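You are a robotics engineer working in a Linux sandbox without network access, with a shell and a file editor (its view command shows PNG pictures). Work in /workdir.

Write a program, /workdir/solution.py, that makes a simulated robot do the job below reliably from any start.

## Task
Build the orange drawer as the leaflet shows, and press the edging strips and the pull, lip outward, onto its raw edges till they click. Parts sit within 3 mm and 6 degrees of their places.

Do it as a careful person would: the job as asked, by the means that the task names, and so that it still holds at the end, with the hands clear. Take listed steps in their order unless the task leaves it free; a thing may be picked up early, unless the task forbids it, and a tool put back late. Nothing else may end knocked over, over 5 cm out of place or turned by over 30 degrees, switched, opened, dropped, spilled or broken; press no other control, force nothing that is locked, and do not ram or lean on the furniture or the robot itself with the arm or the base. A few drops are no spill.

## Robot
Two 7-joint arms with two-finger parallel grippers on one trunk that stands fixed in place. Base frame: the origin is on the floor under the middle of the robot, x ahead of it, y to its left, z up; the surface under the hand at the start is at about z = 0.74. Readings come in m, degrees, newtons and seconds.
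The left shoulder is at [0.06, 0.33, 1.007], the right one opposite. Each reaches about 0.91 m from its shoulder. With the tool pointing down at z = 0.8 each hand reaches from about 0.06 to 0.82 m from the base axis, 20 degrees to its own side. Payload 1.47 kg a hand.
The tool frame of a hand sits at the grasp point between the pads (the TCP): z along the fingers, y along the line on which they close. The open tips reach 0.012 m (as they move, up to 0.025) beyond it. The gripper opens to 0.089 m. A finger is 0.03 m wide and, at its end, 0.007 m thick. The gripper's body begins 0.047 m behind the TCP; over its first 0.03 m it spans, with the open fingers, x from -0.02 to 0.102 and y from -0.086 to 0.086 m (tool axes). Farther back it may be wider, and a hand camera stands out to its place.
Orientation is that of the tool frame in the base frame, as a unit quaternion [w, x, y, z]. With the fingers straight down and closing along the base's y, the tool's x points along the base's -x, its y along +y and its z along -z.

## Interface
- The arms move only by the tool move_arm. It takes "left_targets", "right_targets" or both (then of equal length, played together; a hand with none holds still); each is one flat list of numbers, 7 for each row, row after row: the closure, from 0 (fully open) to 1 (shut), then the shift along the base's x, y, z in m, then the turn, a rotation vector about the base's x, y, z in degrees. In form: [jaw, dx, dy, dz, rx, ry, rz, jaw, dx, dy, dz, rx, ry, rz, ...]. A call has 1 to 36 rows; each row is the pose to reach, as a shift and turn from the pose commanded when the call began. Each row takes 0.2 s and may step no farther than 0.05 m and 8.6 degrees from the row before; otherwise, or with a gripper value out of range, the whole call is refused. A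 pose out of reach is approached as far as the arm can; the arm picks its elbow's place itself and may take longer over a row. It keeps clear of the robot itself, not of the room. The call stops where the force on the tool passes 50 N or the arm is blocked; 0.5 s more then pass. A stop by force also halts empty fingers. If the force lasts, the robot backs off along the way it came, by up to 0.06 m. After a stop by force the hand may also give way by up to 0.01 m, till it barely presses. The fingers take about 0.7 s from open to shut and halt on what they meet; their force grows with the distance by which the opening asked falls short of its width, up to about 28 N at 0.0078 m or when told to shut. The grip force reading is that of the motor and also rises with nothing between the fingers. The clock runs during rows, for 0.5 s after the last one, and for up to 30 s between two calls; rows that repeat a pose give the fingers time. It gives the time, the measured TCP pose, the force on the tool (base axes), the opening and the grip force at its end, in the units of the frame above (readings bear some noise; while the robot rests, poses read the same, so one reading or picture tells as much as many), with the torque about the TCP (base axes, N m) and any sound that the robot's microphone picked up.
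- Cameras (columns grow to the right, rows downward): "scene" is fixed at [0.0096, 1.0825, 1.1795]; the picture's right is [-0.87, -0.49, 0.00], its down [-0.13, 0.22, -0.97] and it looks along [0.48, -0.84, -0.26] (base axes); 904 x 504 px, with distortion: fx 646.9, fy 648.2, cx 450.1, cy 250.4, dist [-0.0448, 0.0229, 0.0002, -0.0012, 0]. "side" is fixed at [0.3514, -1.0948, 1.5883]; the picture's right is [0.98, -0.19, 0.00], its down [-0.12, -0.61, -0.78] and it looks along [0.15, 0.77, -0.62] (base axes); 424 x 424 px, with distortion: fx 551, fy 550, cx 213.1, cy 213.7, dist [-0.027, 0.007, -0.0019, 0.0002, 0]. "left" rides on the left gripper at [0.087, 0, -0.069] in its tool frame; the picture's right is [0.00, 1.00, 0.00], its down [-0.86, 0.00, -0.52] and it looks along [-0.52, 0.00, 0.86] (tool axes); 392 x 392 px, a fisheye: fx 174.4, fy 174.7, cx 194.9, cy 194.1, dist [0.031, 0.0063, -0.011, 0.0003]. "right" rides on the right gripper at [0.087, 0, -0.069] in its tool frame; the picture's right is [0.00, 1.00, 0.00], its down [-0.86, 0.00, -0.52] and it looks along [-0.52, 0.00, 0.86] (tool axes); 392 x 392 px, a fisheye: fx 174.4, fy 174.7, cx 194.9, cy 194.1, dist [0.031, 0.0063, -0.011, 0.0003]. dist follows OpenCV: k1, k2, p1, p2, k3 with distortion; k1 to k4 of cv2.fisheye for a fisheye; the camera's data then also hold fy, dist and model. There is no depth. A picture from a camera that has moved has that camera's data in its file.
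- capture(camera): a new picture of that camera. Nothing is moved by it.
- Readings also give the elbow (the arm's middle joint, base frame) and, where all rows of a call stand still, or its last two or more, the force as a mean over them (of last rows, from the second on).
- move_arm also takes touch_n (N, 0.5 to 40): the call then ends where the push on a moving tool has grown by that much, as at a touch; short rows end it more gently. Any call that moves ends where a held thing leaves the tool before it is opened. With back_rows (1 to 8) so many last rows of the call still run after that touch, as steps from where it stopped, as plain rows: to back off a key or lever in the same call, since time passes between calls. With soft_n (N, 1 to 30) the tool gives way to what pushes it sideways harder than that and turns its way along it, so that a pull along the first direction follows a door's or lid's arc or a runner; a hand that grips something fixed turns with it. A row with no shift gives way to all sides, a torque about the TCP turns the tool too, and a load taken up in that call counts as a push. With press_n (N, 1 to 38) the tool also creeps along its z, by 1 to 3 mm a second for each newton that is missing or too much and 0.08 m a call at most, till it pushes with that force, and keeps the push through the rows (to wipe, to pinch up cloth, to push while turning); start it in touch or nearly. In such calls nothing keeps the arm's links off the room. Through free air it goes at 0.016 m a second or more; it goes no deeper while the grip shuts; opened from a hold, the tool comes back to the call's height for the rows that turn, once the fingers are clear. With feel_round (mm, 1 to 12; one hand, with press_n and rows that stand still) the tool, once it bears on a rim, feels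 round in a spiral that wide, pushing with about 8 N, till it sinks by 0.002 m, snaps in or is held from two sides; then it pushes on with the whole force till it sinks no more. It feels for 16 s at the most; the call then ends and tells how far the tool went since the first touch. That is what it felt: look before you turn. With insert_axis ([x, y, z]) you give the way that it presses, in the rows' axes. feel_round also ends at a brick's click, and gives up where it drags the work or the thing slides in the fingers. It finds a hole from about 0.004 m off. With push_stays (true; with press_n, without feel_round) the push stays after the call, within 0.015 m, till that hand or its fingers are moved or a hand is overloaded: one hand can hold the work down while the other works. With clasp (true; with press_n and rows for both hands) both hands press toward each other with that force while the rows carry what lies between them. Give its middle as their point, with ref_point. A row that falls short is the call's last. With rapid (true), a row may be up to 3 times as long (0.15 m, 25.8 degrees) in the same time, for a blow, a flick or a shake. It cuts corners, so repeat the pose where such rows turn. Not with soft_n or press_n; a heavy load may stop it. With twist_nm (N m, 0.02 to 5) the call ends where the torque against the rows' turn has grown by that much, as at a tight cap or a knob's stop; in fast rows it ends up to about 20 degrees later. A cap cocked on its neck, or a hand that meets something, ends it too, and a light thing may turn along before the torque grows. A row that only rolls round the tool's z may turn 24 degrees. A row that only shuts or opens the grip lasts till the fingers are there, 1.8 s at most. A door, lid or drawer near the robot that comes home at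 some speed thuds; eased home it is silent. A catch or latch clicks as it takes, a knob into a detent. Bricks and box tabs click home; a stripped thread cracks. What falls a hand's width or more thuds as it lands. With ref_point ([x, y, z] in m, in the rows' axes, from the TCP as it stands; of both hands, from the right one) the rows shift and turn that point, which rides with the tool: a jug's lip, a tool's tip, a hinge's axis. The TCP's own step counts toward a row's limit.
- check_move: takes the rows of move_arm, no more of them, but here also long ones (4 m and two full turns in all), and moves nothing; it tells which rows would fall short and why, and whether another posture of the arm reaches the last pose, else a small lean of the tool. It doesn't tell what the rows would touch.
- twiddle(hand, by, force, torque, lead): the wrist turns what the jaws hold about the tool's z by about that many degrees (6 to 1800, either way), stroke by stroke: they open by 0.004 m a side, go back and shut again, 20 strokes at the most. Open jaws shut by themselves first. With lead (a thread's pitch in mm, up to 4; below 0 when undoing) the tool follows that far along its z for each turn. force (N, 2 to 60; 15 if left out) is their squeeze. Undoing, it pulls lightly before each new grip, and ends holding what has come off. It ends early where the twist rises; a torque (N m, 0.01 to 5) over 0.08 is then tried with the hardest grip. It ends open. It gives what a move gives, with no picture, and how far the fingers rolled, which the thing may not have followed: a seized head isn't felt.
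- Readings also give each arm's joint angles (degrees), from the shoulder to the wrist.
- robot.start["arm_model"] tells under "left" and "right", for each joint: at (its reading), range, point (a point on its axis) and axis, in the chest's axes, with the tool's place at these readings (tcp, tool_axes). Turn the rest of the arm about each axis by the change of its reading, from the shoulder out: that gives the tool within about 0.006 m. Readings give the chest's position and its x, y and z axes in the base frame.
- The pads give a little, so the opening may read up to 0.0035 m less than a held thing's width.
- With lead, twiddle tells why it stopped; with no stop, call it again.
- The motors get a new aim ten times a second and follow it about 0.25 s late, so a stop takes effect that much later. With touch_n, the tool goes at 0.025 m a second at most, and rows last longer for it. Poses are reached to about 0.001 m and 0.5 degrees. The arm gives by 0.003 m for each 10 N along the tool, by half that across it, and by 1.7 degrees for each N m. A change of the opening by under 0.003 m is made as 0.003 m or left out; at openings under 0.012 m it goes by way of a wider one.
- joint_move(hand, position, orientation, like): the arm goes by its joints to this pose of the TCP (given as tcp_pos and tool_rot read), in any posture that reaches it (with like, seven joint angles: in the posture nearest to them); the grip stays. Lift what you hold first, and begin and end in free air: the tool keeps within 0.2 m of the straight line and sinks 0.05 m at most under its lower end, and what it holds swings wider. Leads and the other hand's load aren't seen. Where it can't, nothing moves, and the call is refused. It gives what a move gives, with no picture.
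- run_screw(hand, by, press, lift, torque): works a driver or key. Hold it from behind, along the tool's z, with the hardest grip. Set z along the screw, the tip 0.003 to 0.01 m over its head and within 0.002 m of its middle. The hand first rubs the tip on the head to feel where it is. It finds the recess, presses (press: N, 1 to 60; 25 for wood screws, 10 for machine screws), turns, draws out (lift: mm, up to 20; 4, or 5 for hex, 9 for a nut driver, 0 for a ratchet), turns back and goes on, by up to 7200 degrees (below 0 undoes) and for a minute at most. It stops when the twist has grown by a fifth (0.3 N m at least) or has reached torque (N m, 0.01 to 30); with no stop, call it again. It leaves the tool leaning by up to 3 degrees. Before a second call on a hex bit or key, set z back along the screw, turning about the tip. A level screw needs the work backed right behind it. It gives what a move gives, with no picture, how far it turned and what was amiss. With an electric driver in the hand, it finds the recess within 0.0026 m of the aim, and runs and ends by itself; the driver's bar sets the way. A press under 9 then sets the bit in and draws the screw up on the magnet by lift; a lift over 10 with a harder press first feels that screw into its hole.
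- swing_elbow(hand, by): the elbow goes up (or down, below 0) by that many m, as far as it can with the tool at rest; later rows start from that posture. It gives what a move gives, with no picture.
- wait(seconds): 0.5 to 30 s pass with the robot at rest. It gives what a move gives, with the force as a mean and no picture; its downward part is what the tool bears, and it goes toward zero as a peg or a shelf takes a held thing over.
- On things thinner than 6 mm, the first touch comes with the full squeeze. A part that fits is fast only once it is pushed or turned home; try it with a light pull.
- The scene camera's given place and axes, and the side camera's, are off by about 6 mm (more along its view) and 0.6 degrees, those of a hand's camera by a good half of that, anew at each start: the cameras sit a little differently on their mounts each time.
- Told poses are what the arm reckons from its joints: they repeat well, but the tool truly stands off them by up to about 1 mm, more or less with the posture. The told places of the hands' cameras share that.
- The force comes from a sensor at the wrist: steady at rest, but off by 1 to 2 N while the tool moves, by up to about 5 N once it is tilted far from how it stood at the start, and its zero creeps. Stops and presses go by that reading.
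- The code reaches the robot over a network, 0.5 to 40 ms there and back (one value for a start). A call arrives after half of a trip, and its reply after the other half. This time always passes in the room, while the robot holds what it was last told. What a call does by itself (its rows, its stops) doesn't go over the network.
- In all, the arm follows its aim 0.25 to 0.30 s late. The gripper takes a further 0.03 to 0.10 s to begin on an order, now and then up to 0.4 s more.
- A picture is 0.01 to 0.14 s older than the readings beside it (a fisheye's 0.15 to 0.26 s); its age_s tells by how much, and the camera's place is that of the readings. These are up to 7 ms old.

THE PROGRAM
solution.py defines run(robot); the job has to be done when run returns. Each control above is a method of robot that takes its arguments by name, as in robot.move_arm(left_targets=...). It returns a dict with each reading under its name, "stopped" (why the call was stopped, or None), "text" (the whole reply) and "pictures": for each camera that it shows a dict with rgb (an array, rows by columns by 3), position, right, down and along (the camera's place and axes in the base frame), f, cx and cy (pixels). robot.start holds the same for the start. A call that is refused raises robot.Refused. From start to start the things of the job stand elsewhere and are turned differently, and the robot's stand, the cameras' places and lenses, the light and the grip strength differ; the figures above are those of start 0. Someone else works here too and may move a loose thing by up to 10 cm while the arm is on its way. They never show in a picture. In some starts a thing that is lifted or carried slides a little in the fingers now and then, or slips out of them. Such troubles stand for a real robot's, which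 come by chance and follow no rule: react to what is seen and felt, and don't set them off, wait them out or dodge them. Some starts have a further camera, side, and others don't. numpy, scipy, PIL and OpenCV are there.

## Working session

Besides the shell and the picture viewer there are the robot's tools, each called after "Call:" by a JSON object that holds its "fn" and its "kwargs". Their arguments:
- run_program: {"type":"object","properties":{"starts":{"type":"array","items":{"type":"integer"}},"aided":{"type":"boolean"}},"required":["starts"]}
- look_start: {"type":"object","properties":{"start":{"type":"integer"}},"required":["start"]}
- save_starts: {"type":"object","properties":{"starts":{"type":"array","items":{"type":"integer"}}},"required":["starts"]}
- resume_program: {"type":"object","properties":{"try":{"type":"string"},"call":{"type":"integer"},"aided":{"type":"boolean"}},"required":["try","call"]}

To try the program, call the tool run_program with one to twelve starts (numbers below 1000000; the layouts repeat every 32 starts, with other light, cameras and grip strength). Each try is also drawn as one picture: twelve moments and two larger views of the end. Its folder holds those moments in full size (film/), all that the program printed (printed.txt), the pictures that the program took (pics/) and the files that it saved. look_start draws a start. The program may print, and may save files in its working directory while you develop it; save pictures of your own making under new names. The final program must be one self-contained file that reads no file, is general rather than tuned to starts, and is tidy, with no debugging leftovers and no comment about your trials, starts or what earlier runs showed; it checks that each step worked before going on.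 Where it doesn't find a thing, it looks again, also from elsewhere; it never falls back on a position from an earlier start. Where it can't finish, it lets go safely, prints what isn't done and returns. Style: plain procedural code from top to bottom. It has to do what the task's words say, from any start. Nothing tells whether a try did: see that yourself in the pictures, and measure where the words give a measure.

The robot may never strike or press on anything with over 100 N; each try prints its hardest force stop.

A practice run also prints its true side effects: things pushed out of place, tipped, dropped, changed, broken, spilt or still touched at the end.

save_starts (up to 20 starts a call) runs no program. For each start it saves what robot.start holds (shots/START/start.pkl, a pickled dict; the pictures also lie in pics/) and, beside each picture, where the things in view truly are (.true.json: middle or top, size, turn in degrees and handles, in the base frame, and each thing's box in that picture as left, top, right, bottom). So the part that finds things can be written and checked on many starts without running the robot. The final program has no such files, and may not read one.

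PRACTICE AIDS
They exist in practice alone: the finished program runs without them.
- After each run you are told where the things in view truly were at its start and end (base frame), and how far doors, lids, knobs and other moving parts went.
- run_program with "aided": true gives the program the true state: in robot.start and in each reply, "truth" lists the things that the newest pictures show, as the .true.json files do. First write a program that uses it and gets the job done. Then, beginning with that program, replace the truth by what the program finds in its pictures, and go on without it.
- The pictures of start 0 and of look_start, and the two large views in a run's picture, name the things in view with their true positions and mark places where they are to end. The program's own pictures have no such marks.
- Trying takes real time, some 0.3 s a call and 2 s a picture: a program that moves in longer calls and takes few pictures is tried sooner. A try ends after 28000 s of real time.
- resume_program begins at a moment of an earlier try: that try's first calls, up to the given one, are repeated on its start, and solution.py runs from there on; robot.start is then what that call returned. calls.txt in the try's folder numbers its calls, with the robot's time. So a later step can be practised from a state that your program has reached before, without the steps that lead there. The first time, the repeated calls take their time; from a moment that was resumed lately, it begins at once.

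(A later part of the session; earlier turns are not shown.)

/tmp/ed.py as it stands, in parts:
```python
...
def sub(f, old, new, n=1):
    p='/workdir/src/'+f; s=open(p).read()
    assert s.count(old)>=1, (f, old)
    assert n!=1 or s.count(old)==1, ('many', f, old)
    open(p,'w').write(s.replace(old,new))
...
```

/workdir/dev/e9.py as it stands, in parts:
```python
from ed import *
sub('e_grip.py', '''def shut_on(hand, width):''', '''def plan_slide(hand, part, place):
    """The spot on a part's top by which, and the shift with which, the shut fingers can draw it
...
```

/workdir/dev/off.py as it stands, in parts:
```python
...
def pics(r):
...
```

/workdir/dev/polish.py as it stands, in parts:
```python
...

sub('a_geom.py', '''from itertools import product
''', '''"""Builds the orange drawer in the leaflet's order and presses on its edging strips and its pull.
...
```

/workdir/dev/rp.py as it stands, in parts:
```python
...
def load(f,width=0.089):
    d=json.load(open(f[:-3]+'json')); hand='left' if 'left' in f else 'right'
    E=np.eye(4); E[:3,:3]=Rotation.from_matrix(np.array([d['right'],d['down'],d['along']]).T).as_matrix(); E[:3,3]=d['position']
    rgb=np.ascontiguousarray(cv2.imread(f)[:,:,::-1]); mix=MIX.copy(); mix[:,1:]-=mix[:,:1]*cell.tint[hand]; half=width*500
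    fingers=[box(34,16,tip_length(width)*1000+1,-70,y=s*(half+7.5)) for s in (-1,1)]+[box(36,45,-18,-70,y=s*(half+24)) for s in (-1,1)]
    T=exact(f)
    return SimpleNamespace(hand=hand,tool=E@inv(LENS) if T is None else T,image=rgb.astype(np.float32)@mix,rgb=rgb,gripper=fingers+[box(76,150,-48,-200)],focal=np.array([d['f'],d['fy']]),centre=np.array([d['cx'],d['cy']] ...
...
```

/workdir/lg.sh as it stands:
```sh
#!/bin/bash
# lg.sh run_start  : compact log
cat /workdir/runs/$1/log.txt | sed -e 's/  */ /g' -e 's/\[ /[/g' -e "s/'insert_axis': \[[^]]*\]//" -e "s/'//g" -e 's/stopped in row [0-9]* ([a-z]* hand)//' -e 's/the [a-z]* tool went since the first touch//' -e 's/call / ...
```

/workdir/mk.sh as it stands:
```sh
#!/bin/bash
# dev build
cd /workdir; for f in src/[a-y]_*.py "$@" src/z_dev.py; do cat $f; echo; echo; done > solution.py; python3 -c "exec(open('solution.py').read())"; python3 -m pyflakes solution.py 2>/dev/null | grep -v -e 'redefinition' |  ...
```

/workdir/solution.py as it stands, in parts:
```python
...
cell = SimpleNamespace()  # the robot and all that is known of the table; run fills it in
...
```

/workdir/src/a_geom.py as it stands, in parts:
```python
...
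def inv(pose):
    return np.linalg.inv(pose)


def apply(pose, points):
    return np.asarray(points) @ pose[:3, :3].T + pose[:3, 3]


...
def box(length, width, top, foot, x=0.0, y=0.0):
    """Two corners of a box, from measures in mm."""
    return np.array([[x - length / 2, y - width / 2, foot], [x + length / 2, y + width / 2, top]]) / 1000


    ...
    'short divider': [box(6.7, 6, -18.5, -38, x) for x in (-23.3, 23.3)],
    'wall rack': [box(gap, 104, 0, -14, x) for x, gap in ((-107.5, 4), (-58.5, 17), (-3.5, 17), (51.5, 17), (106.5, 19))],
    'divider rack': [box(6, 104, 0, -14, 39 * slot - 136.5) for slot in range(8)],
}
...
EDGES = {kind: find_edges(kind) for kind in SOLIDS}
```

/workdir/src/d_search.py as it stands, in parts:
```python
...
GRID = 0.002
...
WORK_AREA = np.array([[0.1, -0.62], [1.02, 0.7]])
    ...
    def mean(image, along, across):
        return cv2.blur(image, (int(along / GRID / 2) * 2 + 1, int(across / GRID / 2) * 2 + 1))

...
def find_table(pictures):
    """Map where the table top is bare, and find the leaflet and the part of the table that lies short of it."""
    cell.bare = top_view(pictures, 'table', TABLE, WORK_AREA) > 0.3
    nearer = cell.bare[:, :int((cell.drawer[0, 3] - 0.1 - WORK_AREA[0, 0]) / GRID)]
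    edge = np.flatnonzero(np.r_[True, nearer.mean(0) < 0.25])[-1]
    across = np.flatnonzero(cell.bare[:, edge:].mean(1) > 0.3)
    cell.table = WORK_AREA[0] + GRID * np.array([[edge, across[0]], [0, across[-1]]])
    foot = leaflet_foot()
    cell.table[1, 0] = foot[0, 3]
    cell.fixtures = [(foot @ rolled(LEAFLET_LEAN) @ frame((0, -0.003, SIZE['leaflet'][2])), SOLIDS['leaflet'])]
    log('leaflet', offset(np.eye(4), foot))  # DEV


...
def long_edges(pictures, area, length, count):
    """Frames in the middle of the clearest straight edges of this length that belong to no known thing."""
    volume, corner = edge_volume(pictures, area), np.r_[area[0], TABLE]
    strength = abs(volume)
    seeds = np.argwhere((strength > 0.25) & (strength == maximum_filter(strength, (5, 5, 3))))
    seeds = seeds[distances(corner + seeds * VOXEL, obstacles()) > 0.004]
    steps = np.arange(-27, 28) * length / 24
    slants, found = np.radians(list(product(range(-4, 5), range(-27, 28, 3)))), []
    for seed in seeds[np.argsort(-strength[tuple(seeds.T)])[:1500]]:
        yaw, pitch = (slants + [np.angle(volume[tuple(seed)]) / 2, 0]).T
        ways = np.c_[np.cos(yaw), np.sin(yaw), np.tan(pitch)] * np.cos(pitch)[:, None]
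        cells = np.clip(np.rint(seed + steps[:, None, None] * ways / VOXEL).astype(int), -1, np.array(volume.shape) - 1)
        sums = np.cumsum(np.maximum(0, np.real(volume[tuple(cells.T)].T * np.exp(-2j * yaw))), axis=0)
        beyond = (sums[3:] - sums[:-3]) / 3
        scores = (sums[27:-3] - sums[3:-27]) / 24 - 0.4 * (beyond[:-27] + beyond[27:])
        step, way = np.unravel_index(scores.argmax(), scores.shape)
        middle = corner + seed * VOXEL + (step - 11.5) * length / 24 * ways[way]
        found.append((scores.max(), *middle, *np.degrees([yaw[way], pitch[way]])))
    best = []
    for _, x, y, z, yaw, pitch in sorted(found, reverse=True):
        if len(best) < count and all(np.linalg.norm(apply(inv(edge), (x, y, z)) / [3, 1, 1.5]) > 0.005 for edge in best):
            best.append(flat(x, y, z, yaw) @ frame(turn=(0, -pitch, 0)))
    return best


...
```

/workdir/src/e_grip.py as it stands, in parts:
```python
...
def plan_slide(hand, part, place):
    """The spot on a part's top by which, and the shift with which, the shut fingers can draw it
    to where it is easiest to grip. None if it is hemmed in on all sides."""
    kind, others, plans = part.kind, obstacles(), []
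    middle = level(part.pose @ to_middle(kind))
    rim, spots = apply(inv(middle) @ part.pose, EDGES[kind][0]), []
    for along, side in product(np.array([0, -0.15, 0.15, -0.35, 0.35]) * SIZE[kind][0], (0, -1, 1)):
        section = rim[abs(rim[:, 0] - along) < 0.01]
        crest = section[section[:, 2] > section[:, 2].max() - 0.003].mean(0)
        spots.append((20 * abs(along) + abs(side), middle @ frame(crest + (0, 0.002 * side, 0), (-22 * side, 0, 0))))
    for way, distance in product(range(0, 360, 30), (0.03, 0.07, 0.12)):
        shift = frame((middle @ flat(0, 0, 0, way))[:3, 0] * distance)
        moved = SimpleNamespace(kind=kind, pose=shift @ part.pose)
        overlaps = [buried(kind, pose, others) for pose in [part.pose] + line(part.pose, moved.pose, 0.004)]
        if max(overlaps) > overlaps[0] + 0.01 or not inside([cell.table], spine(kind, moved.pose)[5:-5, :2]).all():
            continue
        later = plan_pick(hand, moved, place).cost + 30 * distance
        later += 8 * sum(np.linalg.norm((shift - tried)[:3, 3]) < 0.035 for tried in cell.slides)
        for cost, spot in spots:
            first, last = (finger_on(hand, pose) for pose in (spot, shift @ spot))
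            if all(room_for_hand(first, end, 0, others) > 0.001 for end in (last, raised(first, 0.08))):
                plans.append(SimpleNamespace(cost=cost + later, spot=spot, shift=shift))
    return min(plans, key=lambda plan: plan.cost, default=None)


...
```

Call:
{"fn": "resume_program", "kwargs": {"try": "022_start118", "call": 372}}

```text
start 118: the program ran to its end; ended at 956 s after 92 calls; force stops 0; side effects: none; picture: runs/026_start118/film.png
truly, at the start (base frame, m): drawer bottom middle [0.627, 0.108, 0.753], turned -79.0 degrees; orange drawer front middle [0.804, 0.221, 0.769], turned -89.0 degrees; long drawer back middle [0.676, 0.46, 0.769], turned 95.0 degrees; slotted drawer side middle [0.663, 0.279, 0.765], turned 15.0 degrees; slotted drawer side middle [0.515, 0.365, 0.771], turned -90.0 degrees; long divider middle [0.699, -0.215, 0.765], turned -90.0 degrees; long divider middle [0.738, -0.215, 0.765], turned -90.0 degrees; short divider middle [0.582, -0.215, 0.765], turned -90.0 degrees; short divider middle [0.621, -0.215, 0.765], turned -90.0 degrees; short divider middle [0.66, -0.215, 0.765], turned -90.0 degrees; short edging strip middle [0.465, -0.215, 0.761], turned -90.0 degrees; short edging strip middle [0.504, -0.215, 0.761], turned -90.0 degrees; long edging strip middle [0.447, -0.008, 0.747], turned 72.0 degrees; edge pull strip middle [0.459, 0.365, 0.761], turned -90.0 degrees
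truly, at the end (base frame, m): drawer bottom middle [0.506, 0.107, 0.753], turned -78.0 degrees; orange drawer front middle [0.429, 0.091, 0.785], turned -78.0 degrees; long drawer back middle [0.583, 0.123, 0.781], turned -78.0 degrees; slotted drawer side middle [0.487, 0.203, 0.781], turned -168.0 degrees; slotted drawer side middle [0.526, 0.011, 0.781], turned 12.0 degrees; long divider middle [0.529, 0.112, 0.775], turned -78.0 degrees; long divider middle [0.738, -0.215, 0.765], turned -90.0 degrees; short divider middle [0.582, -0.215, 0.765], turned -90.0 degrees; short divider middle [0.621, -0.215, 0.765], turned -90.0 degrees; short divider middle [0.659, -0.214, 0.765], turned -90.0 degrees; short edging strip middle [0.465, -0.215, 0.761], turned -90.0 degrees; short edging strip middle [0.504, -0.215, 0.761], turned -90.0 degrees; long edging strip middle [0.52, -0.34, 0.747], turned 0.0 degrees; edge pull strip middle [0.459, 0.365, 0.761], turned -90.0 degrees
The drawer is built.
```

```bash
cd /workdir; cat > rl.sh <<'EOF'
#!/bin/bash
/workdir/lg.sh $1 | grep -E 'TROUBLE|stray|pick|slide|gripped|hand over|put down|PRESSED|END|examined' | sed 's/np.float64//; s/array//g' | cut -c1-130
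EOF
chmod +x rl.sh; ./rl.sh 026_start118 | head -50
```

```text
[16 p7] stray long divider 4 107/68/78(674,-216,776 r-44 m24)
[26 p12] examined long divider 0.65 0.72 roll -44.39 margin 38
[36 p17] examined long divider 0.66 0.72 roll -44.35 margin 38
[36 p17] pick right long divider roll 0 along -90.5 cost 5.14 room 7.46
[42 p19] gripped 6.0 of 6.0 [0.1 -0.4 1.3] [0.05, 0.03, 0.08]
[43 p19] hand over right long divider [-0. -0. -90.5 18.63] to -180 75.0
[52 p23] gripped 6.0 of 6.0 [0.6 0.3 0.6] [0.01, 0.06, 0.08]
[55 p23] hand over left long divider [180. 0. 75. 19.4] to 0 0
[64 p27] gripped 6.0 of 6.0 [-0.9 -1.5 1.5] [0.07, -0.07, -0.03]
[89 p30] PRESSED long divider [-1.42 -1.36] False
[92 p30] END 0
```

Call:
{"fn": "resume_program", "kwargs": {"try": "022_start118", "call": 457}}

```text
start 118: the program ran to its end; ended at 1146 s after 81 calls; force stops 0; side effects: none; picture: runs/027_start118/film.png
truly, at the start (base frame, m): drawer bottom middle [0.627, 0.108, 0.753], turned -79.0 degrees; orange drawer front middle [0.804, 0.221, 0.769], turned -89.0 degrees; long drawer back middle [0.676, 0.46, 0.769], turned 95.0 degrees; slotted drawer side middle [0.663, 0.279, 0.765], turned 15.0 degrees; slotted drawer side middle [0.515, 0.365, 0.771], turned -90.0 degrees; long divider middle [0.699, -0.215, 0.765], turned -90.0 degrees; long divider middle [0.738, -0.215, 0.765], turned -90.0 degrees; short divider middle [0.582, -0.215, 0.765], turned -90.0 degrees; short divider middle [0.621, -0.215, 0.765], turned -90.0 degrees; short divider middle [0.66, -0.215, 0.765], turned -90.0 degrees; short edging strip middle [0.465, -0.215, 0.761], turned -90.0 degrees; short edging strip middle [0.504, -0.215, 0.761], turned -90.0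 degrees; long edging strip middle [0.447, -0.008, 0.747], turned 72.0 degrees; edge pull strip middle [0.459, 0.365, 0.761], turned -90.0 degrees
truly, at the end (base frame, m): drawer bottom middle [0.506, 0.107, 0.753], turned -78.0 degrees; orange drawer front middle [0.429, 0.091, 0.785], turned -78.0 degrees; long drawer back middle [0.583, 0.123, 0.781], turned -78.0 degrees; slotted drawer side middle [0.487, 0.203, 0.781], turned -168.0 degrees; slotted drawer side middle [0.526, 0.011, 0.781], turned 12.0 degrees; long divider middle [0.529, 0.111, 0.775], turned -78.0 degrees; long divider middle [0.738, -0.215, 0.765], turned -90.0 degrees; short divider middle [0.582, -0.215, 0.765], turned -90.0 degrees; short divider middle [0.621, -0.215, 0.765], turned -90.0 degrees; short divider middle [0.66, -0.214, 0.765], turned -90.0 degrees; short edging strip middle [0.465, -0.215, 0.761], turned -90.0 degrees; short edging strip middle [0.504, -0.215, 0.761], turned -90.0 degrees; long edging strip middle [0.52, -0.34, 0.747], turned 0.0 degrees; edge pull strip middle [0.459, 0.365, 0.761], turned -90.0 degrees
The drawer is built.
```

```bash
cd /workdir; ./rl.sh 027_start118 | head -50
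```

```text
[16 p7] stray long divider 4 119/79/80(686,-215,764 r91 m39)
[26 p12] examined long divider 0.86 0.73 roll 90.39 margin 46
[36 p17] examined long divider 0.8 0.68 roll 90.28 margin 40
[36 p17] pick right long divider roll 90 along 90.5 cost -0.49 room 7.25
[43 p19] gripped 37.9 of 38.0 [0.5 0. 1.2] [-0.03, 0.05, 0.05]
[44 p19] hand over right long divider [90. -0. 90.5 19. ] to 0 0
[53 p23] gripped 6.0 of 6.0 [-1. 1.3 0.1] [0.0, 0.0, 0.07]
[78 p26] PRESSED long divider [0.47 0.78] False
[81 p26] END 0
```

```bash
cd /workdir && ./mk.sh && cp -r src dev/src_v21
```

```text
(no output)
```

Call:
{"fn": "run_program", "kwargs": {"starts": [136,137,138,139,140,141,142,143,144,145,146,147]}}

```text
start 136: the program ran to its end; ended at 1247 s after 649 calls; force stops 0; side effects: none; picture: runs/028_start136/film.png
truly, at the start (base frame, m): drawer bottom middle [0.562, 0.057, 0.753], turned 169.0 degrees; orange drawer front middle [0.775, 0.313, 0.773], turned 2.0 degrees; long drawer back middle [0.625, 0.315, 0.771], turned -90.0 degrees; slotted drawer side middle [0.756, 0.169, 0.765], turned -90.0 degrees; slotted drawer side middle [0.515, 0.315, 0.771], turned -90.0 degrees; long divider middle [0.699, -0.265, 0.765], turned -90.0 degrees; long divider middle [0.738, -0.265, 0.765], turned -90.0 degrees; short divider middle [0.582, -0.265, 0.765], turned -90.0 degrees; short divider middle [0.621, -0.265, 0.765], turned -90.0 degrees; short divider middle [0.66, -0.265, 0.765], turned -90.0 degrees; short edging strip middle [0.453, -0.366, 0.748], turned 118.0 degrees; short edging strip middle [0.534, -0.084, 0.747], turned 5.0 degrees; long edging strip middle [0.543, -0.265, 0.761], turned -90.0 degrees; edge pull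 strip middle [0.459, 0.315, 0.761], turned -90.0 degrees
truly, at the end (base frame, m): drawer bottom middle [0.559, 0.059, 0.753], turned 169.0 degrees; orange drawer front middle [0.574, 0.136, 0.785], turned -11.0 degrees; long drawer back middle [0.544, -0.018, 0.781], turned -11.0 degrees; slotted drawer side middle [0.655, 0.04, 0.781], turned 79.0 degrees; slotted drawer side middle [0.463, 0.078, 0.781], turned -101.0 degrees; long divider middle [0.555, 0.036, 0.775], turned 169.0 degrees; long divider middle [0.564, 0.082, 0.775], turned 169.0 degrees; short divider middle [0.559, 0.059, 0.775], turned -101.0 degrees; short divider middle [0.604, 0.05, 0.775], turned -101.0 degrees; short divider middle [0.514, 0.068, 0.775], turned -101.0 degrees; short edging strip middle [0.463, 0.078, 0.808], turned 79.0 degrees; short edging strip middle [0.655, 0.04, 0.808], turned 79.0 degrees; long edging strip middle [0.544, -0.018, 0.808], turned 169.0 degrees; edge pull strip middle [0.576, 0.143, 0.816], turned 169.0 degrees
Trouble: the short strip is no longer where it was seen
Trouble: the short strip slipped out of the fingers
The drawer is built.

start 137: the program ran to its end; ended at 1193 s after 637 calls; force stops 0; side effects: none; picture: runs/028_start137/film.png
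truly, at the start (base frame, m): drawer bottom middle [0.572, 0.102, 0.753], turned 29.0 degrees; orange drawer front middle [0.692, 0.469, 0.769], turned 84.0 degrees; long drawer back middle [0.573, 0.498, 0.77], turned -87.0 degrees; slotted drawer side middle [0.52, 0.415, 0.771], turned -90.0 degrees; slotted drawer side middle [0.465, 0.415, 0.771], turned -90.0 degrees; long divider middle [0.649, -0.165, 0.765], turned -90.0 degrees; long divider middle [0.688, -0.165, 0.765], turned -90.0 degrees; short divider middle [0.532, -0.165, 0.765], turned -90.0 degrees; short divider middle [0.571, -0.165, 0.765], turned -90.0 degrees; short divider middle [0.61, -0.165, 0.765], turned -90.0 degrees; short edging strip middle [0.379, -0.016, 0.747], turned 106.0 degrees; short edging strip middle [0.454, -0.165, 0.761], turned -90.0 degrees; long edging strip middle [0.376, -0.211, 0.748], turned 94.0 degrees; edge pull strip middle [0.409, 0.415, 0.761], turned -90.0 degrees
truly, at the end (base frame, m): drawer bottom middle [0.476, 0.104, 0.753], turned 41.0 degrees; orange drawer front middle [0.528, 0.044, 0.785], turned 41.0 degrees; long drawer back middle [0.424, 0.162, 0.781], turned -139.0 degrees; slotted drawer side middle [0.549, 0.168, 0.781], turned 131.0 degrees; slotted drawer side middle [0.402, 0.039, 0.781], turned -49.0 degrees; long divider middle [0.46, 0.121, 0.775], turned -139.0 degrees; long divider middle [0.491, 0.086, 0.775], turned -139.0 degrees; short divider middle [0.475, 0.104, 0.775], turned -49.0 degrees; short divider middle [0.441, 0.073, 0.775], turned -49.0 degrees; short divider middle [0.51, 0.134, 0.775], turned -49.0 degrees; short edging strip middle [0.402, 0.039, 0.808], turned 131.0 degrees; short edging strip middle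 [0.549, 0.168, 0.808], turned -49.0 degrees; long edging strip middle [0.424, 0.162, 0.808], turned 41.0 degrees; edge pull strip middle [0.532, 0.039, 0.816], turned 41.0 degrees
Trouble: the short strip slipped out of the fingers
The drawer is built.

start 138: the program ran to its end; ended at 1100 s after 579 calls; force stops 0; side effects: none; picture: runs/028_start138/film.png
truly, at the start (base frame, m): drawer bottom middle [0.704, 0.102, 0.753], turned -89.0 degrees; orange drawer front middle [0.852, 0.494, 0.769], turned 134.0 degrees; long drawer back middle [0.675, 0.415, 0.771], turned -90.0 degrees; slotted drawer side middle [0.783, 0.306, 0.765], turned -23.0 degrees; slotted drawer side middle [0.565, 0.415, 0.771], turned -90.0 degrees; long divider middle [0.749, -0.165, 0.765], turned -90.0 degrees; long divider middle [0.788, -0.165, 0.765], turned -90.0 degrees; short divider middle [0.632, -0.165, 0.765], turned -90.0 degrees; short divider middle [0.671, -0.165, 0.765], turned -90.0 degrees; short divider middle [0.71, -0.165, 0.765], turned -90.0 degrees; short edging strip middle [0.515, -0.165, 0.761], turned -90.0 degrees; short edging strip middle [0.47, -0.125, 0.747], turned -84.0 degrees; long edging strip middle [0.593, -0.165, 0.761], turned -90.0 degrees; edge pull strip middle [0.509, 0.415, 0.761], turned -90.0 degrees
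truly, at the end (base frame, m): drawer bottom middle [0.533, 0.1, 0.753], turned -88.0 degrees; orange drawer front middle [0.454, 0.097, 0.785], turned 92.0 degrees; long drawer back middle [0.61, 0.102, 0.781], turned 92.0 degrees; slotted drawer side middle [0.536, 0.002, 0.781], turned 2.0 degrees; slotted drawer side middle [0.53, 0.198, 0.781], turned -178.0 degrees; long divider middle [0.556, 0.1, 0.775], turned -88.0 degrees; long divider middle [0.509, 0.099, 0.775], turned -88.0 degrees; short divider middle [0.533, 0.1, 0.775], turned -178.0 degrees; short divider middle [0.531, 0.146, 0.775], turned -178.0 degrees; short divider middle [0.534, 0.054, 0.775], turned -178.0 degrees; short edging strip middle [0.536, 0.002, 0.808], turned -178.0 degrees; short edging strip middle [0.53, 0.198, 0.808], turned 2.0 degrees; long edging strip middle [0.61, 0.102, 0.808], turned -88.0 degrees; edge pull strip middle [0.447, 0.097, 0.816], turned -88.0 degrees
The drawer is built.

start 139: the program ran to its end; ended at 1057 s after 568 calls; force stops 0; side effects: none; picture: runs/028_start139/film.png
truly, at the start (base frame, m): drawer bottom middle [0.684, 0.0, 0.753], turned -82.0 degrees; orange drawer front middle [0.786, 0.288, 0.769], turned -98.0 degrees; long drawer back middle [0.675, 0.315, 0.771], turned -90.0 degrees; slotted drawer side middle [0.505, 0.006, 0.765], turned 134.0 degrees; slotted drawer side middle [0.457, 0.35, 0.765], turned 96.0 degrees; long divider middle [0.749, -0.265, 0.765], turned -90.0 degrees; long divider middle [0.788, -0.265, 0.765], turned -90.0 degrees; short divider middle [0.632, -0.265, 0.765], turned -90.0 degrees; short divider middle [0.671, -0.265, 0.765], turned -90.0 degrees; short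 divider middle [0.71, -0.265, 0.765], turned -90.0 degrees; short edging strip middle [0.515, -0.265, 0.761], turned -90.0 degrees; short edging strip middle [0.554, -0.265, 0.761], turned -90.0 degrees; long edging strip middle [0.593, -0.265, 0.761], turned -90.0 degrees; edge pull strip middle [0.509, 0.315, 0.761], turned -90.0 degrees
truly, at the end (base frame, m): drawer bottom middle [0.586, -0.003, 0.753], turned -81.0 degrees; orange drawer front middle [0.508, -0.016, 0.785], turned 99.0 degrees; long drawer back middle [0.663, 0.009, 0.781], turned -81.0 degrees; slotted drawer side middle [0.57, 0.093, 0.781], turned -171.0 degrees; slotted drawer side middle [0.601, -0.1, 0.781], turned 9.0 degrees; long divider middle [0.609, 0.0, 0.775], turned -81.0 degrees; long divider middle [0.563, -0.007, 0.775], turned -81.0 degrees; short divider middle [0.586, -0.003, 0.775], turned -171.0 degrees; short divider middle [0.578, 0.042, 0.775], turned -171.0 degrees; short divider middle [0.593, -0.049, 0.775], turned -171.0 degrees; short edging strip middle [0.601, -0.1, 0.808], turned -171.0 degrees; short edging strip middle [0.57, 0.093, 0.808], turned -171.0 degrees; long edging strip middle [0.663, 0.009, 0.808], turned -81.0 degrees; edge pull strip middle [0.501, -0.017, 0.816], turned -81.0 degrees
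The drawer is built.

start 140: the program ran to its end; ended at 1333 s after 701 calls; force stops 0; side effects: none; picture: runs/028_start140/film.png
truly, at the start (base frame, m): drawer bottom middle [0.56, 0.07, 0.753], turned -90.0 degrees; orange drawer front middle [0.709, 0.241, 0.769], turned -100.0 degrees; long drawer back middle [0.575, 0.365, 0.771], turned -90.0 degrees; slotted drawer side middle [0.52, 0.365, 0.771], turned -90.0 degrees; slotted drawer side middle [0.494, 0.215, 0.765], turned 2.0 degrees; long divider middle [0.649, -0.215, 0.765], turned -90.0 degrees; long divider middle [0.688, -0.215, 0.765], turned -90.0 degrees; short divider middle [0.532, -0.215, 0.765], turned -90.0 degrees; short divider middle [0.571, -0.215, 0.765], turned -90.0 degrees; short divider middle [0.61, -0.215, 0.765], turned -90.0 degrees; short edging strip middle [0.415, -0.215, 0.761], turned -90.0 degrees; short edging strip middle [0.454, -0.215, 0.761], turned -90.0 degrees; long edging strip middle [0.527, -0.082, 0.747], turned -166.0 degrees; edge pull strip middle [0.365, 0.353, 0.75], turned -96.0 degrees
truly, at the end (base frame, m): drawer bottom middle [0.561, 0.072, 0.753], turned -89.0 degrees; orange drawer front middle [0.482, 0.071, 0.785], turned 91.0 degrees; long drawer back middle [0.639, 0.073, 0.781], turned 91.0 degrees; slotted drawer side middle [0.562, -0.026, 0.781], turned 1.0 degrees; slotted drawer side middle [0.56, 0.17, 0.781], turned -179.0 degrees; long divider middle [0.584, 0.072, 0.775], turned -89.0 degrees; long divider middle [0.537, 0.071, 0.775], turned -89.0 degrees; short divider middle [0.56, 0.118, 0.775], turned -179.0 degrees; short divider middle [0.561, 0.072, 0.775], turned -179.0 degrees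; short divider middle [0.561, 0.026, 0.775], turned 1.0 degrees; short edging strip middle [0.562, -0.026, 0.808], turned -179.0 degrees; short edging strip middle [0.56, 0.17, 0.808], turned -179.0 degrees; long edging strip middle [0.639, 0.073, 0.808], turned -89.0 degrees; edge pull strip middle [0.475, 0.071, 0.816], turned -89.0 degrees
Trouble: the short divider slipped out of the fingers
Trouble: the short divider slipped out of the fingers
The drawer is built.

start 141: the program ran to its end; ended at 1025 s after 555 calls; force stops 0; side effects: none; picture: runs/028_start141/film.png
truly, at the start (base frame, m): drawer bottom middle [0.482, 0.12, 0.753], turned -167.0 degrees; orange drawer front middle [0.718, 0.404, 0.773], turned -147.0 degrees; long drawer back middle [0.575, 0.365, 0.771], turned -90.0 degrees; slotted drawer side middle [0.52, 0.365, 0.771], turned -90.0 degrees; slotted drawer side middle [0.465, 0.365, 0.771], turned -90.0 degrees; long divider middle [0.649, -0.215, 0.765], turned -90.0 degrees; long divider middle [0.688, -0.215, 0.765], turned -90.0 degrees; short divider middle [0.532, -0.215, 0.765], turned -90.0 degrees; short divider middle [0.571, -0.215, 0.765], turned -90.0 degrees; short divider middle [0.61, -0.215, 0.765], turned -90.0 degrees; short edging strip middle [0.341, -0.215, 0.747], turned 67.0 degrees; short edging strip middle [0.415, -0.067, 0.747], turned 9.0 degrees; long edging strip middle [0.493, -0.215, 0.761], turned -90.0 degrees; edge pull strip middle [0.409, 0.365, 0.761], turned -90.0 degrees
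truly, at the end (base frame, m): drawer bottom middle [0.482, 0.119, 0.753], turned -166.0 degrees; orange drawer front middle [0.464, 0.196, 0.785], turned -166.0 degrees; long drawer back middle [0.501, 0.044, 0.781], turned -166.0 degrees; slotted drawer side middle [0.387, 0.096, 0.781], turned -76.0 degrees; slotted drawer side middle [0.577, 0.143, 0.781], turned 104.0 degrees; long divider middle [0.488, 0.097, 0.775], turned -166.0 degrees; long divider middle [0.477, 0.142, 0.775], turned -166.0 degrees; short divider middle [0.482, 0.119, 0.775], turned -76.0 degrees; short divider middle [0.527, 0.13, 0.775], turned -76.0 degrees; short divider middle [0.438, 0.108, 0.775], turned -76.0 degrees; short edging strip middle [0.387, 0.096, 0.808], turned -76.0 degrees; short edging strip middle [0.577, 0.143, 0.808], turned 104.0 degrees; long edging strip middle [0.501, 0.044, 0.808], turned -166.0 degrees; edge pull strip middle [0.462, 0.202, 0.816], turned -166.0 degrees
The drawer is built.

start 142: the program ran to its end; ended at 1150 s after 598 calls; force stops 0; side effects: none; picture: runs/028_start142/film.png
truly, at the start (base frame, m): drawer bottom middle [0.474, -0.039, 0.753], turned -5.0 degrees; orange drawer front middle [0.58, 0.265, 0.775], turned -90.0 degrees; long drawer back middle [0.663, 0.292, 0.765], turned -65.0 degrees; slotted drawer side middle [0.312, 0.038, 0.765], turned 82.0 degrees; slotted drawer side middle [0.48, 0.373, 0.765], turned 6.0 degrees; long divider middle [0.599, -0.315, 0.765], turned -90.0 degrees; long divider middle [0.638, -0.315, 0.765], turned -90.0 degrees; short divider middle [0.482, -0.315, 0.765], turned -90.0 degrees; short divider middle [0.521, -0.315, 0.765], turned -90.0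 degrees; short divider middle [0.56, -0.315, 0.765], turned -90.0 degrees; short edging strip middle [0.365, -0.315, 0.761], turned -90.0 degrees; short edging strip middle [0.404, -0.315, 0.761], turned -90.0 degrees; long edging strip middle [0.453, -0.189, 0.747], turned -163.0 degrees; edge pull strip middle [0.359, 0.265, 0.761], turned -90.0 degrees; leaflet middle [0.822, -0.05, 0.873], turned -79.0 degrees
truly, at the end (base frame, m): drawer bottom middle [0.475, -0.037, 0.753], turned -4.0 degrees; orange drawer front middle [0.47, -0.116, 0.785], turned -4.0 degrees; long drawer back middle [0.481, 0.041, 0.781], turned -4.0 degrees; slotted drawer side middle [0.377, -0.03, 0.781], turned -94.0 degrees; slotted drawer side middle [0.573, -0.043, 0.781], turned 86.0 degrees; long divider middle [0.476, -0.013, 0.775], turned 176.0 degrees; long divider middle [0.473, -0.06, 0.775], turned 176.0 degrees; short divider middle [0.475, -0.037, 0.775], turned -94.0 degrees; short divider middle [0.429, -0.034, 0.775], turned -94.0 degrees; short divider middle [0.52, -0.04, 0.775], turned -94.0 degrees; short edging strip middle [0.573, -0.043, 0.808], turned -94.0 degrees; short edging strip middle [0.377, -0.03, 0.808], turned -94.0 degrees; long edging strip middle [0.481, 0.041, 0.808], turned 176.0 degrees; edge pull strip middle [0.469, -0.122, 0.816], turned -4.0 degrees
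Trouble: the long strip is no longer where it was seen
The drawer is built.

start 143: the program ran to its end; ended at 958 s after 535 calls; force stops 0; side effects: none; picture: runs/028_start143/film.png
truly, at the start (base frame, m): drawer bottom middle [0.588, 0.006, 0.753], turned 179.0 degrees; orange drawer front middle [0.58, 0.315, 0.775], turned -90.0 degrees; long drawer back middle [0.441, 0.151, 0.765], turned 12.0 degrees; slotted drawer side middle [0.69, 0.232, 0.765], turned -121.0 degrees; slotted drawer side middle [0.415, 0.311, 0.771], turned -90.0 degrees; long divider middle [0.599, -0.265, 0.765], turned -90.0 degrees; long divider middle [0.638, -0.265, 0.765], turned -90.0 degrees; short divider middle [0.482, -0.265, 0.765], turned -90.0 degrees; short divider middle [0.521, -0.265, 0.765], turned -90.0 degrees; short divider middle [0.56, -0.265, 0.765], turned -90.0 degrees; short edging strip middle [0.365, -0.265, 0.761], turned -90.0 degrees; short edging strip middle [0.404, -0.265, 0.761], turned -90.0 degrees; long edging strip middle [0.409, -0.157, 0.747], turned -173.0 degrees; edge pull strip middle [0.359, 0.315, 0.761], turned -90.0 degrees
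truly, at the end (base frame, m): drawer bottom middle [0.569, 0.005, 0.753], turned 179.0 degrees; orange drawer front middle [0.571, 0.084, 0.785], turned -1.0 degrees; long drawer back middle [0.568, -0.072, 0.781], turned -1.0 degrees; slotted drawer side middle [0.667, 0.004, 0.781], turned 89.0 degrees; slotted drawer side middle [0.471, 0.007, 0.781], turned -91.0 degrees; long divider middle [0.569, -0.018, 0.775], turned 179.0 degrees; long divider middle [0.57, 0.029, 0.775], turned 179.0 degrees; short divider middle [0.523, 0.006, 0.775], turned -91.0 degrees; short divider middle [0.616, 0.005, 0.775], turned -91.0 degrees; short divider middle [0.57, 0.006, 0.775], turned -91.0 degrees; short edging strip middle [0.471, 0.007, 0.808], turned -91.0 degrees; short edging strip middle [0.667, 0.004, 0.808], turned -91.0 degrees; long edging strip middle [0.568, -0.072, 0.808], turned 179.0 degrees; edge pull strip middle [0.571, 0.091, 0.816], turned 179.0 degrees
The drawer is built.

start 144: the program ran to its end; ended at 976 s after 524 calls; force stops 0; side effects: none; picture: runs/028_start144/film.png
truly, at the start (base frame, m): drawer bottom middle [0.505, 0.058, 0.753], turned -9.0 degrees; orange drawer front middle [0.58, 0.365, 0.775], turned -90.0 degrees; long drawer back middle [0.635, 0.288, 0.765], turned 85.0 degrees; slotted drawer side middle [0.47, 0.365, 0.771], turned -90.0 degrees; slotted drawer side middle [0.415, 0.365, 0.771], turned -90.0 degrees; long divider middle [0.599, -0.215, 0.765], turned -90.0 degrees; long divider middle [0.638, -0.215, 0.765], turned -90.0 degrees; short divider middle [0.482, -0.215, 0.765], turned -90.0 degrees; short divider middle [0.521, -0.215, 0.765], turned -90.0 degrees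; short divider middle [0.56, -0.215, 0.765], turned -90.0 degrees; short edging strip middle [0.317, 0.001, 0.747], turned 98.0 degrees; short edging strip middle [0.404, -0.215, 0.761], turned -90.0 degrees; long edging strip middle [0.413, -0.312, 0.747], turned -1.0 degrees; edge pull strip middle [0.359, 0.365, 0.761], turned -90.0 degrees
truly, at the end (base frame, m): drawer bottom middle [0.506, 0.058, 0.753], turned -9.0 degrees; orange drawer front middle [0.494, -0.02, 0.785], turned 171.0 degrees; long drawer back middle [0.518, 0.135, 0.781], turned -9.0 degrees; slotted drawer side middle [0.409, 0.073, 0.781], turned -99.0 degrees; slotted drawer side middle [0.603, 0.043, 0.781], turned 81.0 degrees; long divider middle [0.509, 0.081, 0.775], turned 171.0 degrees; long divider middle [0.502, 0.035, 0.775], turned 171.0 degrees; short divider middle [0.46, 0.065, 0.775], turned -99.0 degrees; short divider middle [0.506, 0.058, 0.775], turned -99.0 degrees; short divider middle [0.552, 0.051, 0.775], turned -99.0 degrees; short edging strip middle [0.409, 0.073, 0.808], turned 81.0 degrees; short edging strip middle [0.603, 0.043, 0.808], turned -98.0 degrees; long edging strip middle [0.518, 0.135, 0.808], turned -9.0 degrees; edge pull strip middle [0.493, -0.026, 0.816], turned -9.0 degrees
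The drawer is built.

start 145: the program ran to its end; ended at 1305 s after 675 calls; force stops 0; side effects: none; picture: runs/028_start145/film.png
truly, at the start (base frame, m): drawer bottom middle [0.602, 0.062, 0.753], turned 15.0 degrees; orange drawer front middle [0.719, 0.369, 0.773], turned 1.0 degrees; long drawer back middle [0.576, 0.368, 0.771], turned -90.0 degrees; slotted drawer side middle [0.705, 0.271, 0.765], turned 30.0 degrees; slotted drawer side middle [0.465, 0.365, 0.771], turned -90.0 degrees; long divider middle [0.649, -0.215, 0.765], turned -90.0 degrees; long divider middle [0.688, -0.215, 0.765], turned -90.0 degrees; short divider middle [0.532, -0.215, 0.765], turned -90.0 degrees; short divider middle [0.571, -0.215, 0.765], turned -90.0 degrees; short divider middle [0.61, -0.215, 0.765], turned -90.0 degrees; short edging strip middle [0.383, -0.242, 0.754], turned -108.0 degrees; short edging strip middle [0.394, -0.05, 0.747], turned -49.0 degrees; long edging strip middle [0.493, -0.215, 0.761], turned -90.0 degrees; edge pull strip middle [0.409, 0.365, 0.761], turned -90.0 degrees
truly, at the end (base frame, m): drawer bottom middle [0.519, 0.062, 0.753], turned 16.0 degrees; orange drawer front middle [0.541, -0.014, 0.785], turned 16.0 degrees; long drawer back middle [0.497, 0.136, 0.781], turned -164.0 degrees; slotted drawer side middle [0.425, 0.035, 0.781], turned -74.0 degrees; slotted drawer side middle [0.613, 0.089, 0.781], turned 106.0 degrees; long divider middle [0.512, 0.084, 0.775], turned -164.0 degrees; long divider middle [0.525, 0.039, 0.775], turned -164.0 degrees; short divider middle [0.519, 0.062, 0.775], turned -74.0 degrees; short divider middle [0.475, 0.049, 0.775], turned -74.0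 degrees; short divider middle [0.563, 0.074, 0.775], turned -74.0 degrees; short edging strip middle [0.613, 0.089, 0.808], turned -74.0 degrees; short edging strip middle [0.425, 0.035, 0.808], turned 106.0 degrees; long edging strip middle [0.497, 0.136, 0.808], turned -164.0 degrees; edge pull strip middle [0.542, -0.021, 0.816], turned 16.0 degrees
Trouble: the side slipped out of the fingers
Trouble: the long divider slipped out of the fingers
The drawer is built.

start 146: the program ran to its end; ended at 979 s after 531 calls; force stops 0; side effects: none; picture: runs/028_start146/film.png
truly, at the start (base frame, m): drawer bottom middle [0.384, 0.097, 0.753], turned -52.0 degrees; orange drawer front middle [0.48, 0.415, 0.775], turned -90.0 degrees; long drawer back middle [0.425, 0.415, 0.771], turned -90.0 degrees; slotted drawer side middle [0.571, 0.202, 0.765], turned 93.0 degrees; slotted drawer side middle [0.552, 0.454, 0.765], turned 71.0 degrees; long divider middle [0.499, -0.165, 0.765], turned -90.0 degrees; long divider middle [0.538, -0.165, 0.765], turned -90.0 degrees; short divider middle [0.382, -0.165, 0.765], turned -90.0 degrees; short divider middle [0.421, -0.151, 0.765], turned -90.0 degrees; short divider middle [0.46, -0.165, 0.765], turned -90.0 degrees; short edging strip middle [0.207, -0.127, 0.747], turned -83.0 degrees; short edging strip middle [0.304, -0.165, 0.761], turned -90.0 degrees; long edging strip middle [0.343, -0.165, 0.761], turned -90.0 degrees; edge pull strip middle [0.259, 0.415, 0.761], turned -90.0 degrees; leaflet middle [0.754, 0.112, 0.873], turned -96.0 degrees
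truly, at the end (base frame, m): drawer bottom middle [0.384, 0.098, 0.753], turned -52.0 degrees; orange drawer front middle [0.322, 0.049, 0.785], turned 128.0 degrees; long drawer back middle [0.446, 0.146, 0.781], turned 128.0 degrees; slotted drawer side middle [0.325, 0.175, 0.781], turned -142.0 degrees; slotted drawer side middle [0.445, 0.021, 0.781], turned 38.0 degrees; long divider middle [0.403, 0.112, 0.775], turned -52.0 degrees; long divider middle [0.366, 0.083, 0.775], turned -52.0 degrees; short divider middle [0.356, 0.134, 0.775], turned -142.0 degrees; short divider middle [0.385, 0.098, 0.775], turned -142.0 degrees; short divider middle [0.413, 0.062, 0.775], turned -142.0 degrees; short edging strip middle [0.445, 0.021, 0.808], turned -142.0 degrees; short edging strip middle [0.325, 0.175, 0.808], turned -142.0 degrees; long edging strip middle [0.446, 0.146, 0.808], turned -52.0 degrees; edge pull strip middle [0.317, 0.045, 0.816], turned -52.0 degrees
The drawer is built.

start 147: the program ran to its end; ended at 1297 s after 670 calls; force stops 0; side effects: none; picture: runs/028_start147/film.png
truly, at the start (base frame, m): drawer bottom middle [0.622, -0.061, 0.753], turned -83.0 degrees; orange drawer front middle [0.777, 0.093, 0.769], turned 106.0 degrees; long drawer back middle [0.512, 0.098, 0.765], turned 174.0 degrees; slotted drawer side middle [0.462, -0.053, 0.765], turned 62.0 degrees; slotted drawer side middle [0.515, 0.265, 0.771], turned -90.0 degrees; long divider middle [0.699, -0.315, 0.765], turned -90.0 degrees; long divider middle [0.738, -0.315, 0.765], turned -90.0 degrees; short divider middle [0.582, -0.315, 0.765], turned -90.0 degrees; short divider middle [0.621, -0.315, 0.765], turned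 -90.0 degrees; short divider middle [0.66, -0.315, 0.765], turned -90.0 degrees; short edging strip middle [0.434, -0.406, 0.747], turned 121.0 degrees; short edging strip middle [0.504, -0.315, 0.761], turned -90.0 degrees; long edging strip middle [0.543, -0.315, 0.761], turned -90.0 degrees; edge pull strip middle [0.459, 0.265, 0.761], turned -90.0 degrees
truly, at the end (base frame, m): drawer bottom middle [0.539, -0.06, 0.753], turned -82.0 degrees; orange drawer front middle [0.461, -0.071, 0.785], turned 98.0 degrees; long drawer back middle [0.616, -0.049, 0.781], turned 98.0 degrees; slotted drawer side middle [0.526, 0.037, 0.781], turned -172.0 degrees; slotted drawer side middle [0.552, -0.157, 0.781], turned 8.0 degrees; long divider middle [0.562, -0.057, 0.775], turned -82.0 degrees; long divider middle [0.516, -0.063, 0.775], turned -82.0 degrees; short divider middle [0.539, -0.06, 0.775], turned -172.0 degrees; short divider middle [0.533, -0.014, 0.775], turned -172.0 degrees; short divider middle [0.545, -0.105, 0.775], turned -172.0 degrees; short edging strip middle [0.552, -0.157, 0.808], turned -172.0 degrees; short edging strip middle [0.526, 0.037, 0.808], turned -172.0 degrees; long edging strip middle [0.616, -0.049, 0.808], turned -82.0 degrees; edge pull strip middle [0.454, -0.071, 0.816], turned -82.0 degrees
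Trouble: the side slipped out of the fingers
Trouble: the front slipped out of the fingers
The drawer is built.
```

```bash
cd /workdir; for s in 136 142; do echo == $s; ./lg.sh 028_start$s | grep -E 'found (long|short) strip|put down' | cut -c1-150; ./lg.sh 028_start$s | grep -B4 -A5 'TROUBLE.*no longer' | cut -c1-130; done; echo; grep -h ' pick ' runs/028_*/log.txt | awk '{ if ($(NF-2)>3) print }' | cut -c1-120; grep -h 'real time' runs/028_*/log.txt | awk '{printf "%d/%d ",$5,$7}'; echo; grep -h inspect runs/02[48]_*/log.txt | sed 's/.*inspect //; s/\[.*//' | awk '{k=$1 (NF>3?$2:""); s=$(NF-1); if(!(k in m)||s<m[k])m[k]=s} END{for(k in m) printf "%s %s; ",k,m[k]}'
```

```text
== 136
[58 p26] found long strip +39/79/80(543,-265,768 r-5 m42) -3/44/20 -2/58/19
[58 p26] found short strip +42/84/84(534,-83,754 r-0 m29) +31/79/74(447,-368,747 r-94 m20) -11/74/73 -10/64/19
[399 p86] pick right short strip roll 0 along -18.0 cost -1.41 room 5.76
[401 p87] checked 0.8 0.82 [-0.86 -0.37 -0.01 -0. 0. -0.22]
[402 p87] right {touch_n: 8} [516.2 -86. 790.6] [0.1, -0.3, 0.2] [0.05, 0.01, 0.01] 31.7 
[403 p88] checked 0.07 0.01 [1.04 5.25 0.04 0. 0.01 -1.22]
[403 p88] TROUBLE the short strip is no longer where it was seen
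[409 p91] drawer [558.88 59.84 756.16 -0.1 -0.41 168.95] [0.28 0.36 0.8 0.8 0.8 0.39 0.28 0.12 0.09 0.1 0.17 0.23]
[419 p96] stray short strip 4 123/83/80(480,-58,747 r40 m25)
[429 p101] examined short strip 0.67 0.78 roll 36.18 margin 17
[429 p101] conviction 1.06
[439 p106] examined short strip 0.78 0.82 roll 37.89 margin 34
== 142
[58 p26] found long strip +39/81/73(452,-189,754 r2 m43) -5/47/25 -4/46/33
[58 p26] found short strip +32/69/70(364,-316,767 r-1 m13) +25/66/62(405,-315,772 r3 m11) -7/0/0 -7/48/33
[351 p71] PRESSED short divider [-1.47 -1.37] False
[361 p76] examined long strip 0.34 0.17 roll -45.62 margin 9
[361 p76] pick right long strip roll 45.62 along -75.0 cost -0.7 room 5.24
[363 p77] checked 0.24 0.11 [0.78 0.29 -0.11 -0. -0.01 0.22]
[363 p77] TROUBLE the long strip is no longer where it was seen
[369 p80] drawer [473.97 -36.56 755.96 0.11 -0.35 -3.77] [0.29 0.38 0.7 0.7 0.7 0.38 0.32 0.25 0.26 0.23 0.22 0.23]
[379 p85] stray long strip 4 107/73/68(386,-185,749 r-45 m18)
[389 p90] examined long strip 0.74 0.72 roll -46.22 margin 35
[389 p90] conviction 1.1
[399 p95] examined long strip 0.75 0.74 roll -46.28 margin 40

2145/300 2099/246 2050/353 1836/195 2225/314 1823/174 2033/252 1686/155 1701/157 2325/438 1779/161 2353/448 
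pull 0.53; longstrip 0.65; side 0.48; front 0.63; longdivider 0.6; back 0.44; shortstrip 0.69; shortdivider 0.61; 
```

```bash
cd /workdir/dev && python3 - <<'EOF'
from ed import *
sub('e_grip.py', "section = rim[abs(rim[:, 0] - along) < 0.01]", "section = rim[abs(EDGES[kind][0][:, 0] - along) < 0.01]")
sub('d_search.py', '''    cell.table = WORK_AREA[0] + GRID''', '''    if len(across) * GRID < 0.3:
        raise RuntimeError('too little of the table top is to be seen')
    cell.table = WORK_AREA[0] + GRID''')
sub('a_geom.py', '''    'wall rack': [box(gap, 104, 0, -14, x) for x, gap in ((-107.5, 4), (-58.5, 17), (-3.5, 17), (51.5, 17), (106.5, 19))],''',
'''    'wall rack': [box(gap, 104, 0, -14, x)
                  for x, gap in ((-107.5, 4), (-58.5, 17), (-3.5, 17), (51.5, 17), (106.5, 19))],''')
sub('d_search.py', '''        if len(best) < count and all(np.linalg.norm(apply(inv(edge), (x, y, z)) / [3, 1, 1.5]) > 0.005 for edge in best):
''', '''        apart = (np.linalg.norm(apply(inv(edge), (x, y, z)) / [3, 1, 1.5]) > 0.005 for edge in best)
        if len(best) < count and all(apart):
''')
EOF
python3 - <<'EOF'
import pickle,glob,numpy as np
for d in sorted(glob.glob('/workdir/runs/02[48]_*')):
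    s=pickle.loads(pickle.load(open(d+'/pics.pkl','rb'))[30]['state']); b=s['bare']; e=int(round((s['table'][0,0]-.1)/.002))
    print(d[-3:],'%.2f'%((b[:,e:].mean(1)>.3).sum()*.002),np.round(s['table'].ravel(),2),len(s.get('fixtures',s.get('racks'))),end=' | ')
EOF
cd ..; ./fin.sh | grep -v 'unused local'; echo; awk 'length>120' solution.py; wc -l solution.py; grep -n -i -E 'DEV|log\(|open\(|pickle|truth|TODO' solution.py
```

```text
124 1.20 [ 0.44 -0.58  0.83  0.62] 2 | 125 1.09 [ 0.39 -0.62  0.76  0.57] 2 | 126 1.20 [ 0.39 -0.53  0.88  0.67] 2 | 127 1.21 [ 0.44 -0.53  0.88  0.67] 2 | 128 1.17 [ 0.39 -0.62  0.86  0.57] 2 | 129 1.09 [ 0.34 -0.53  0.74  0.67] 2 | 130 1.14 [ 0.34 -0.48  0.71  0.7 ] 2 | 131 1.17 [ 0.44 -0.62  0.86  0.57] 2 | 132 0.97 [ 0.34 -0.62  0.74  0.52] 2 | 133 1.20 [ 0.39 -0.53  0.86  0.67] 2 | 134 1.13 [ 0.34 -0.58  0.81  0.62] 2 | 135 1.02 [ 0.29 -0.62  0.71  0.57] 2 | 136 1.18 [ 0.39 -0.58  0.83  0.62] 3 | 137 1.17 [ 0.34 -0.48  0.78  0.7 ] 3 | 138 1.09 [ 0.44 -0.48  0.89  0.7 ] 3 | 139 1.13 [ 0.44 -0.58  0.88  0.62] 3 | 140 1.13 [ 0.34 -0.53  0.8   0.67] 3 | 141 1.20 [ 0.34 -0.53  0.76  0.67] 3 | 142 1.19 [ 0.29 -0.62  0.73  0.57] 3 | 143 1.20 [ 0.29 -0.58  0.76  0.62] 3 | 144 1.01 [ 0.29 -0.53  0.69  0.67] 3 | 145 1.20 [ 0.34 -0.53  0.81  0.67] 3 | 146 1.14 [ 0.18 -0.48  0.66  0.7 ] 3 | 147 1.19 [ 0.39 -0.62  0.86  0.57] 3 | undefined set() unused {'run', '_', 'find_edges'}
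cell attrs ['aim', 'bare', 'blocked', 'built', 'clicked', 'drawer', 'fixtures', 'held', 'jaw', 'last_seen', 'loose', 'mount', 'reading', 'robot', 'slides', 'table', 'tint', 'to_do', 'turning_x', 'unsure']

1630 solution.py
694:        return np.log(brightness) + 2 * green + np.clip(warm, 0, 0.27) * 1.6
699:    return (1 if look == 'white' else 0.2) * np.log(brightness) - 3 * np.clip(abs(warm - 0.04), 0.03, 0.16)
```

```bash
cd /workdir && cp solution.py dev/solution_v22.py && cp -r src dev/src_v22 && md5sum solution.py
```

```text
eb962fd0fbe8505af6f7ff87847a702d  solution.py
```

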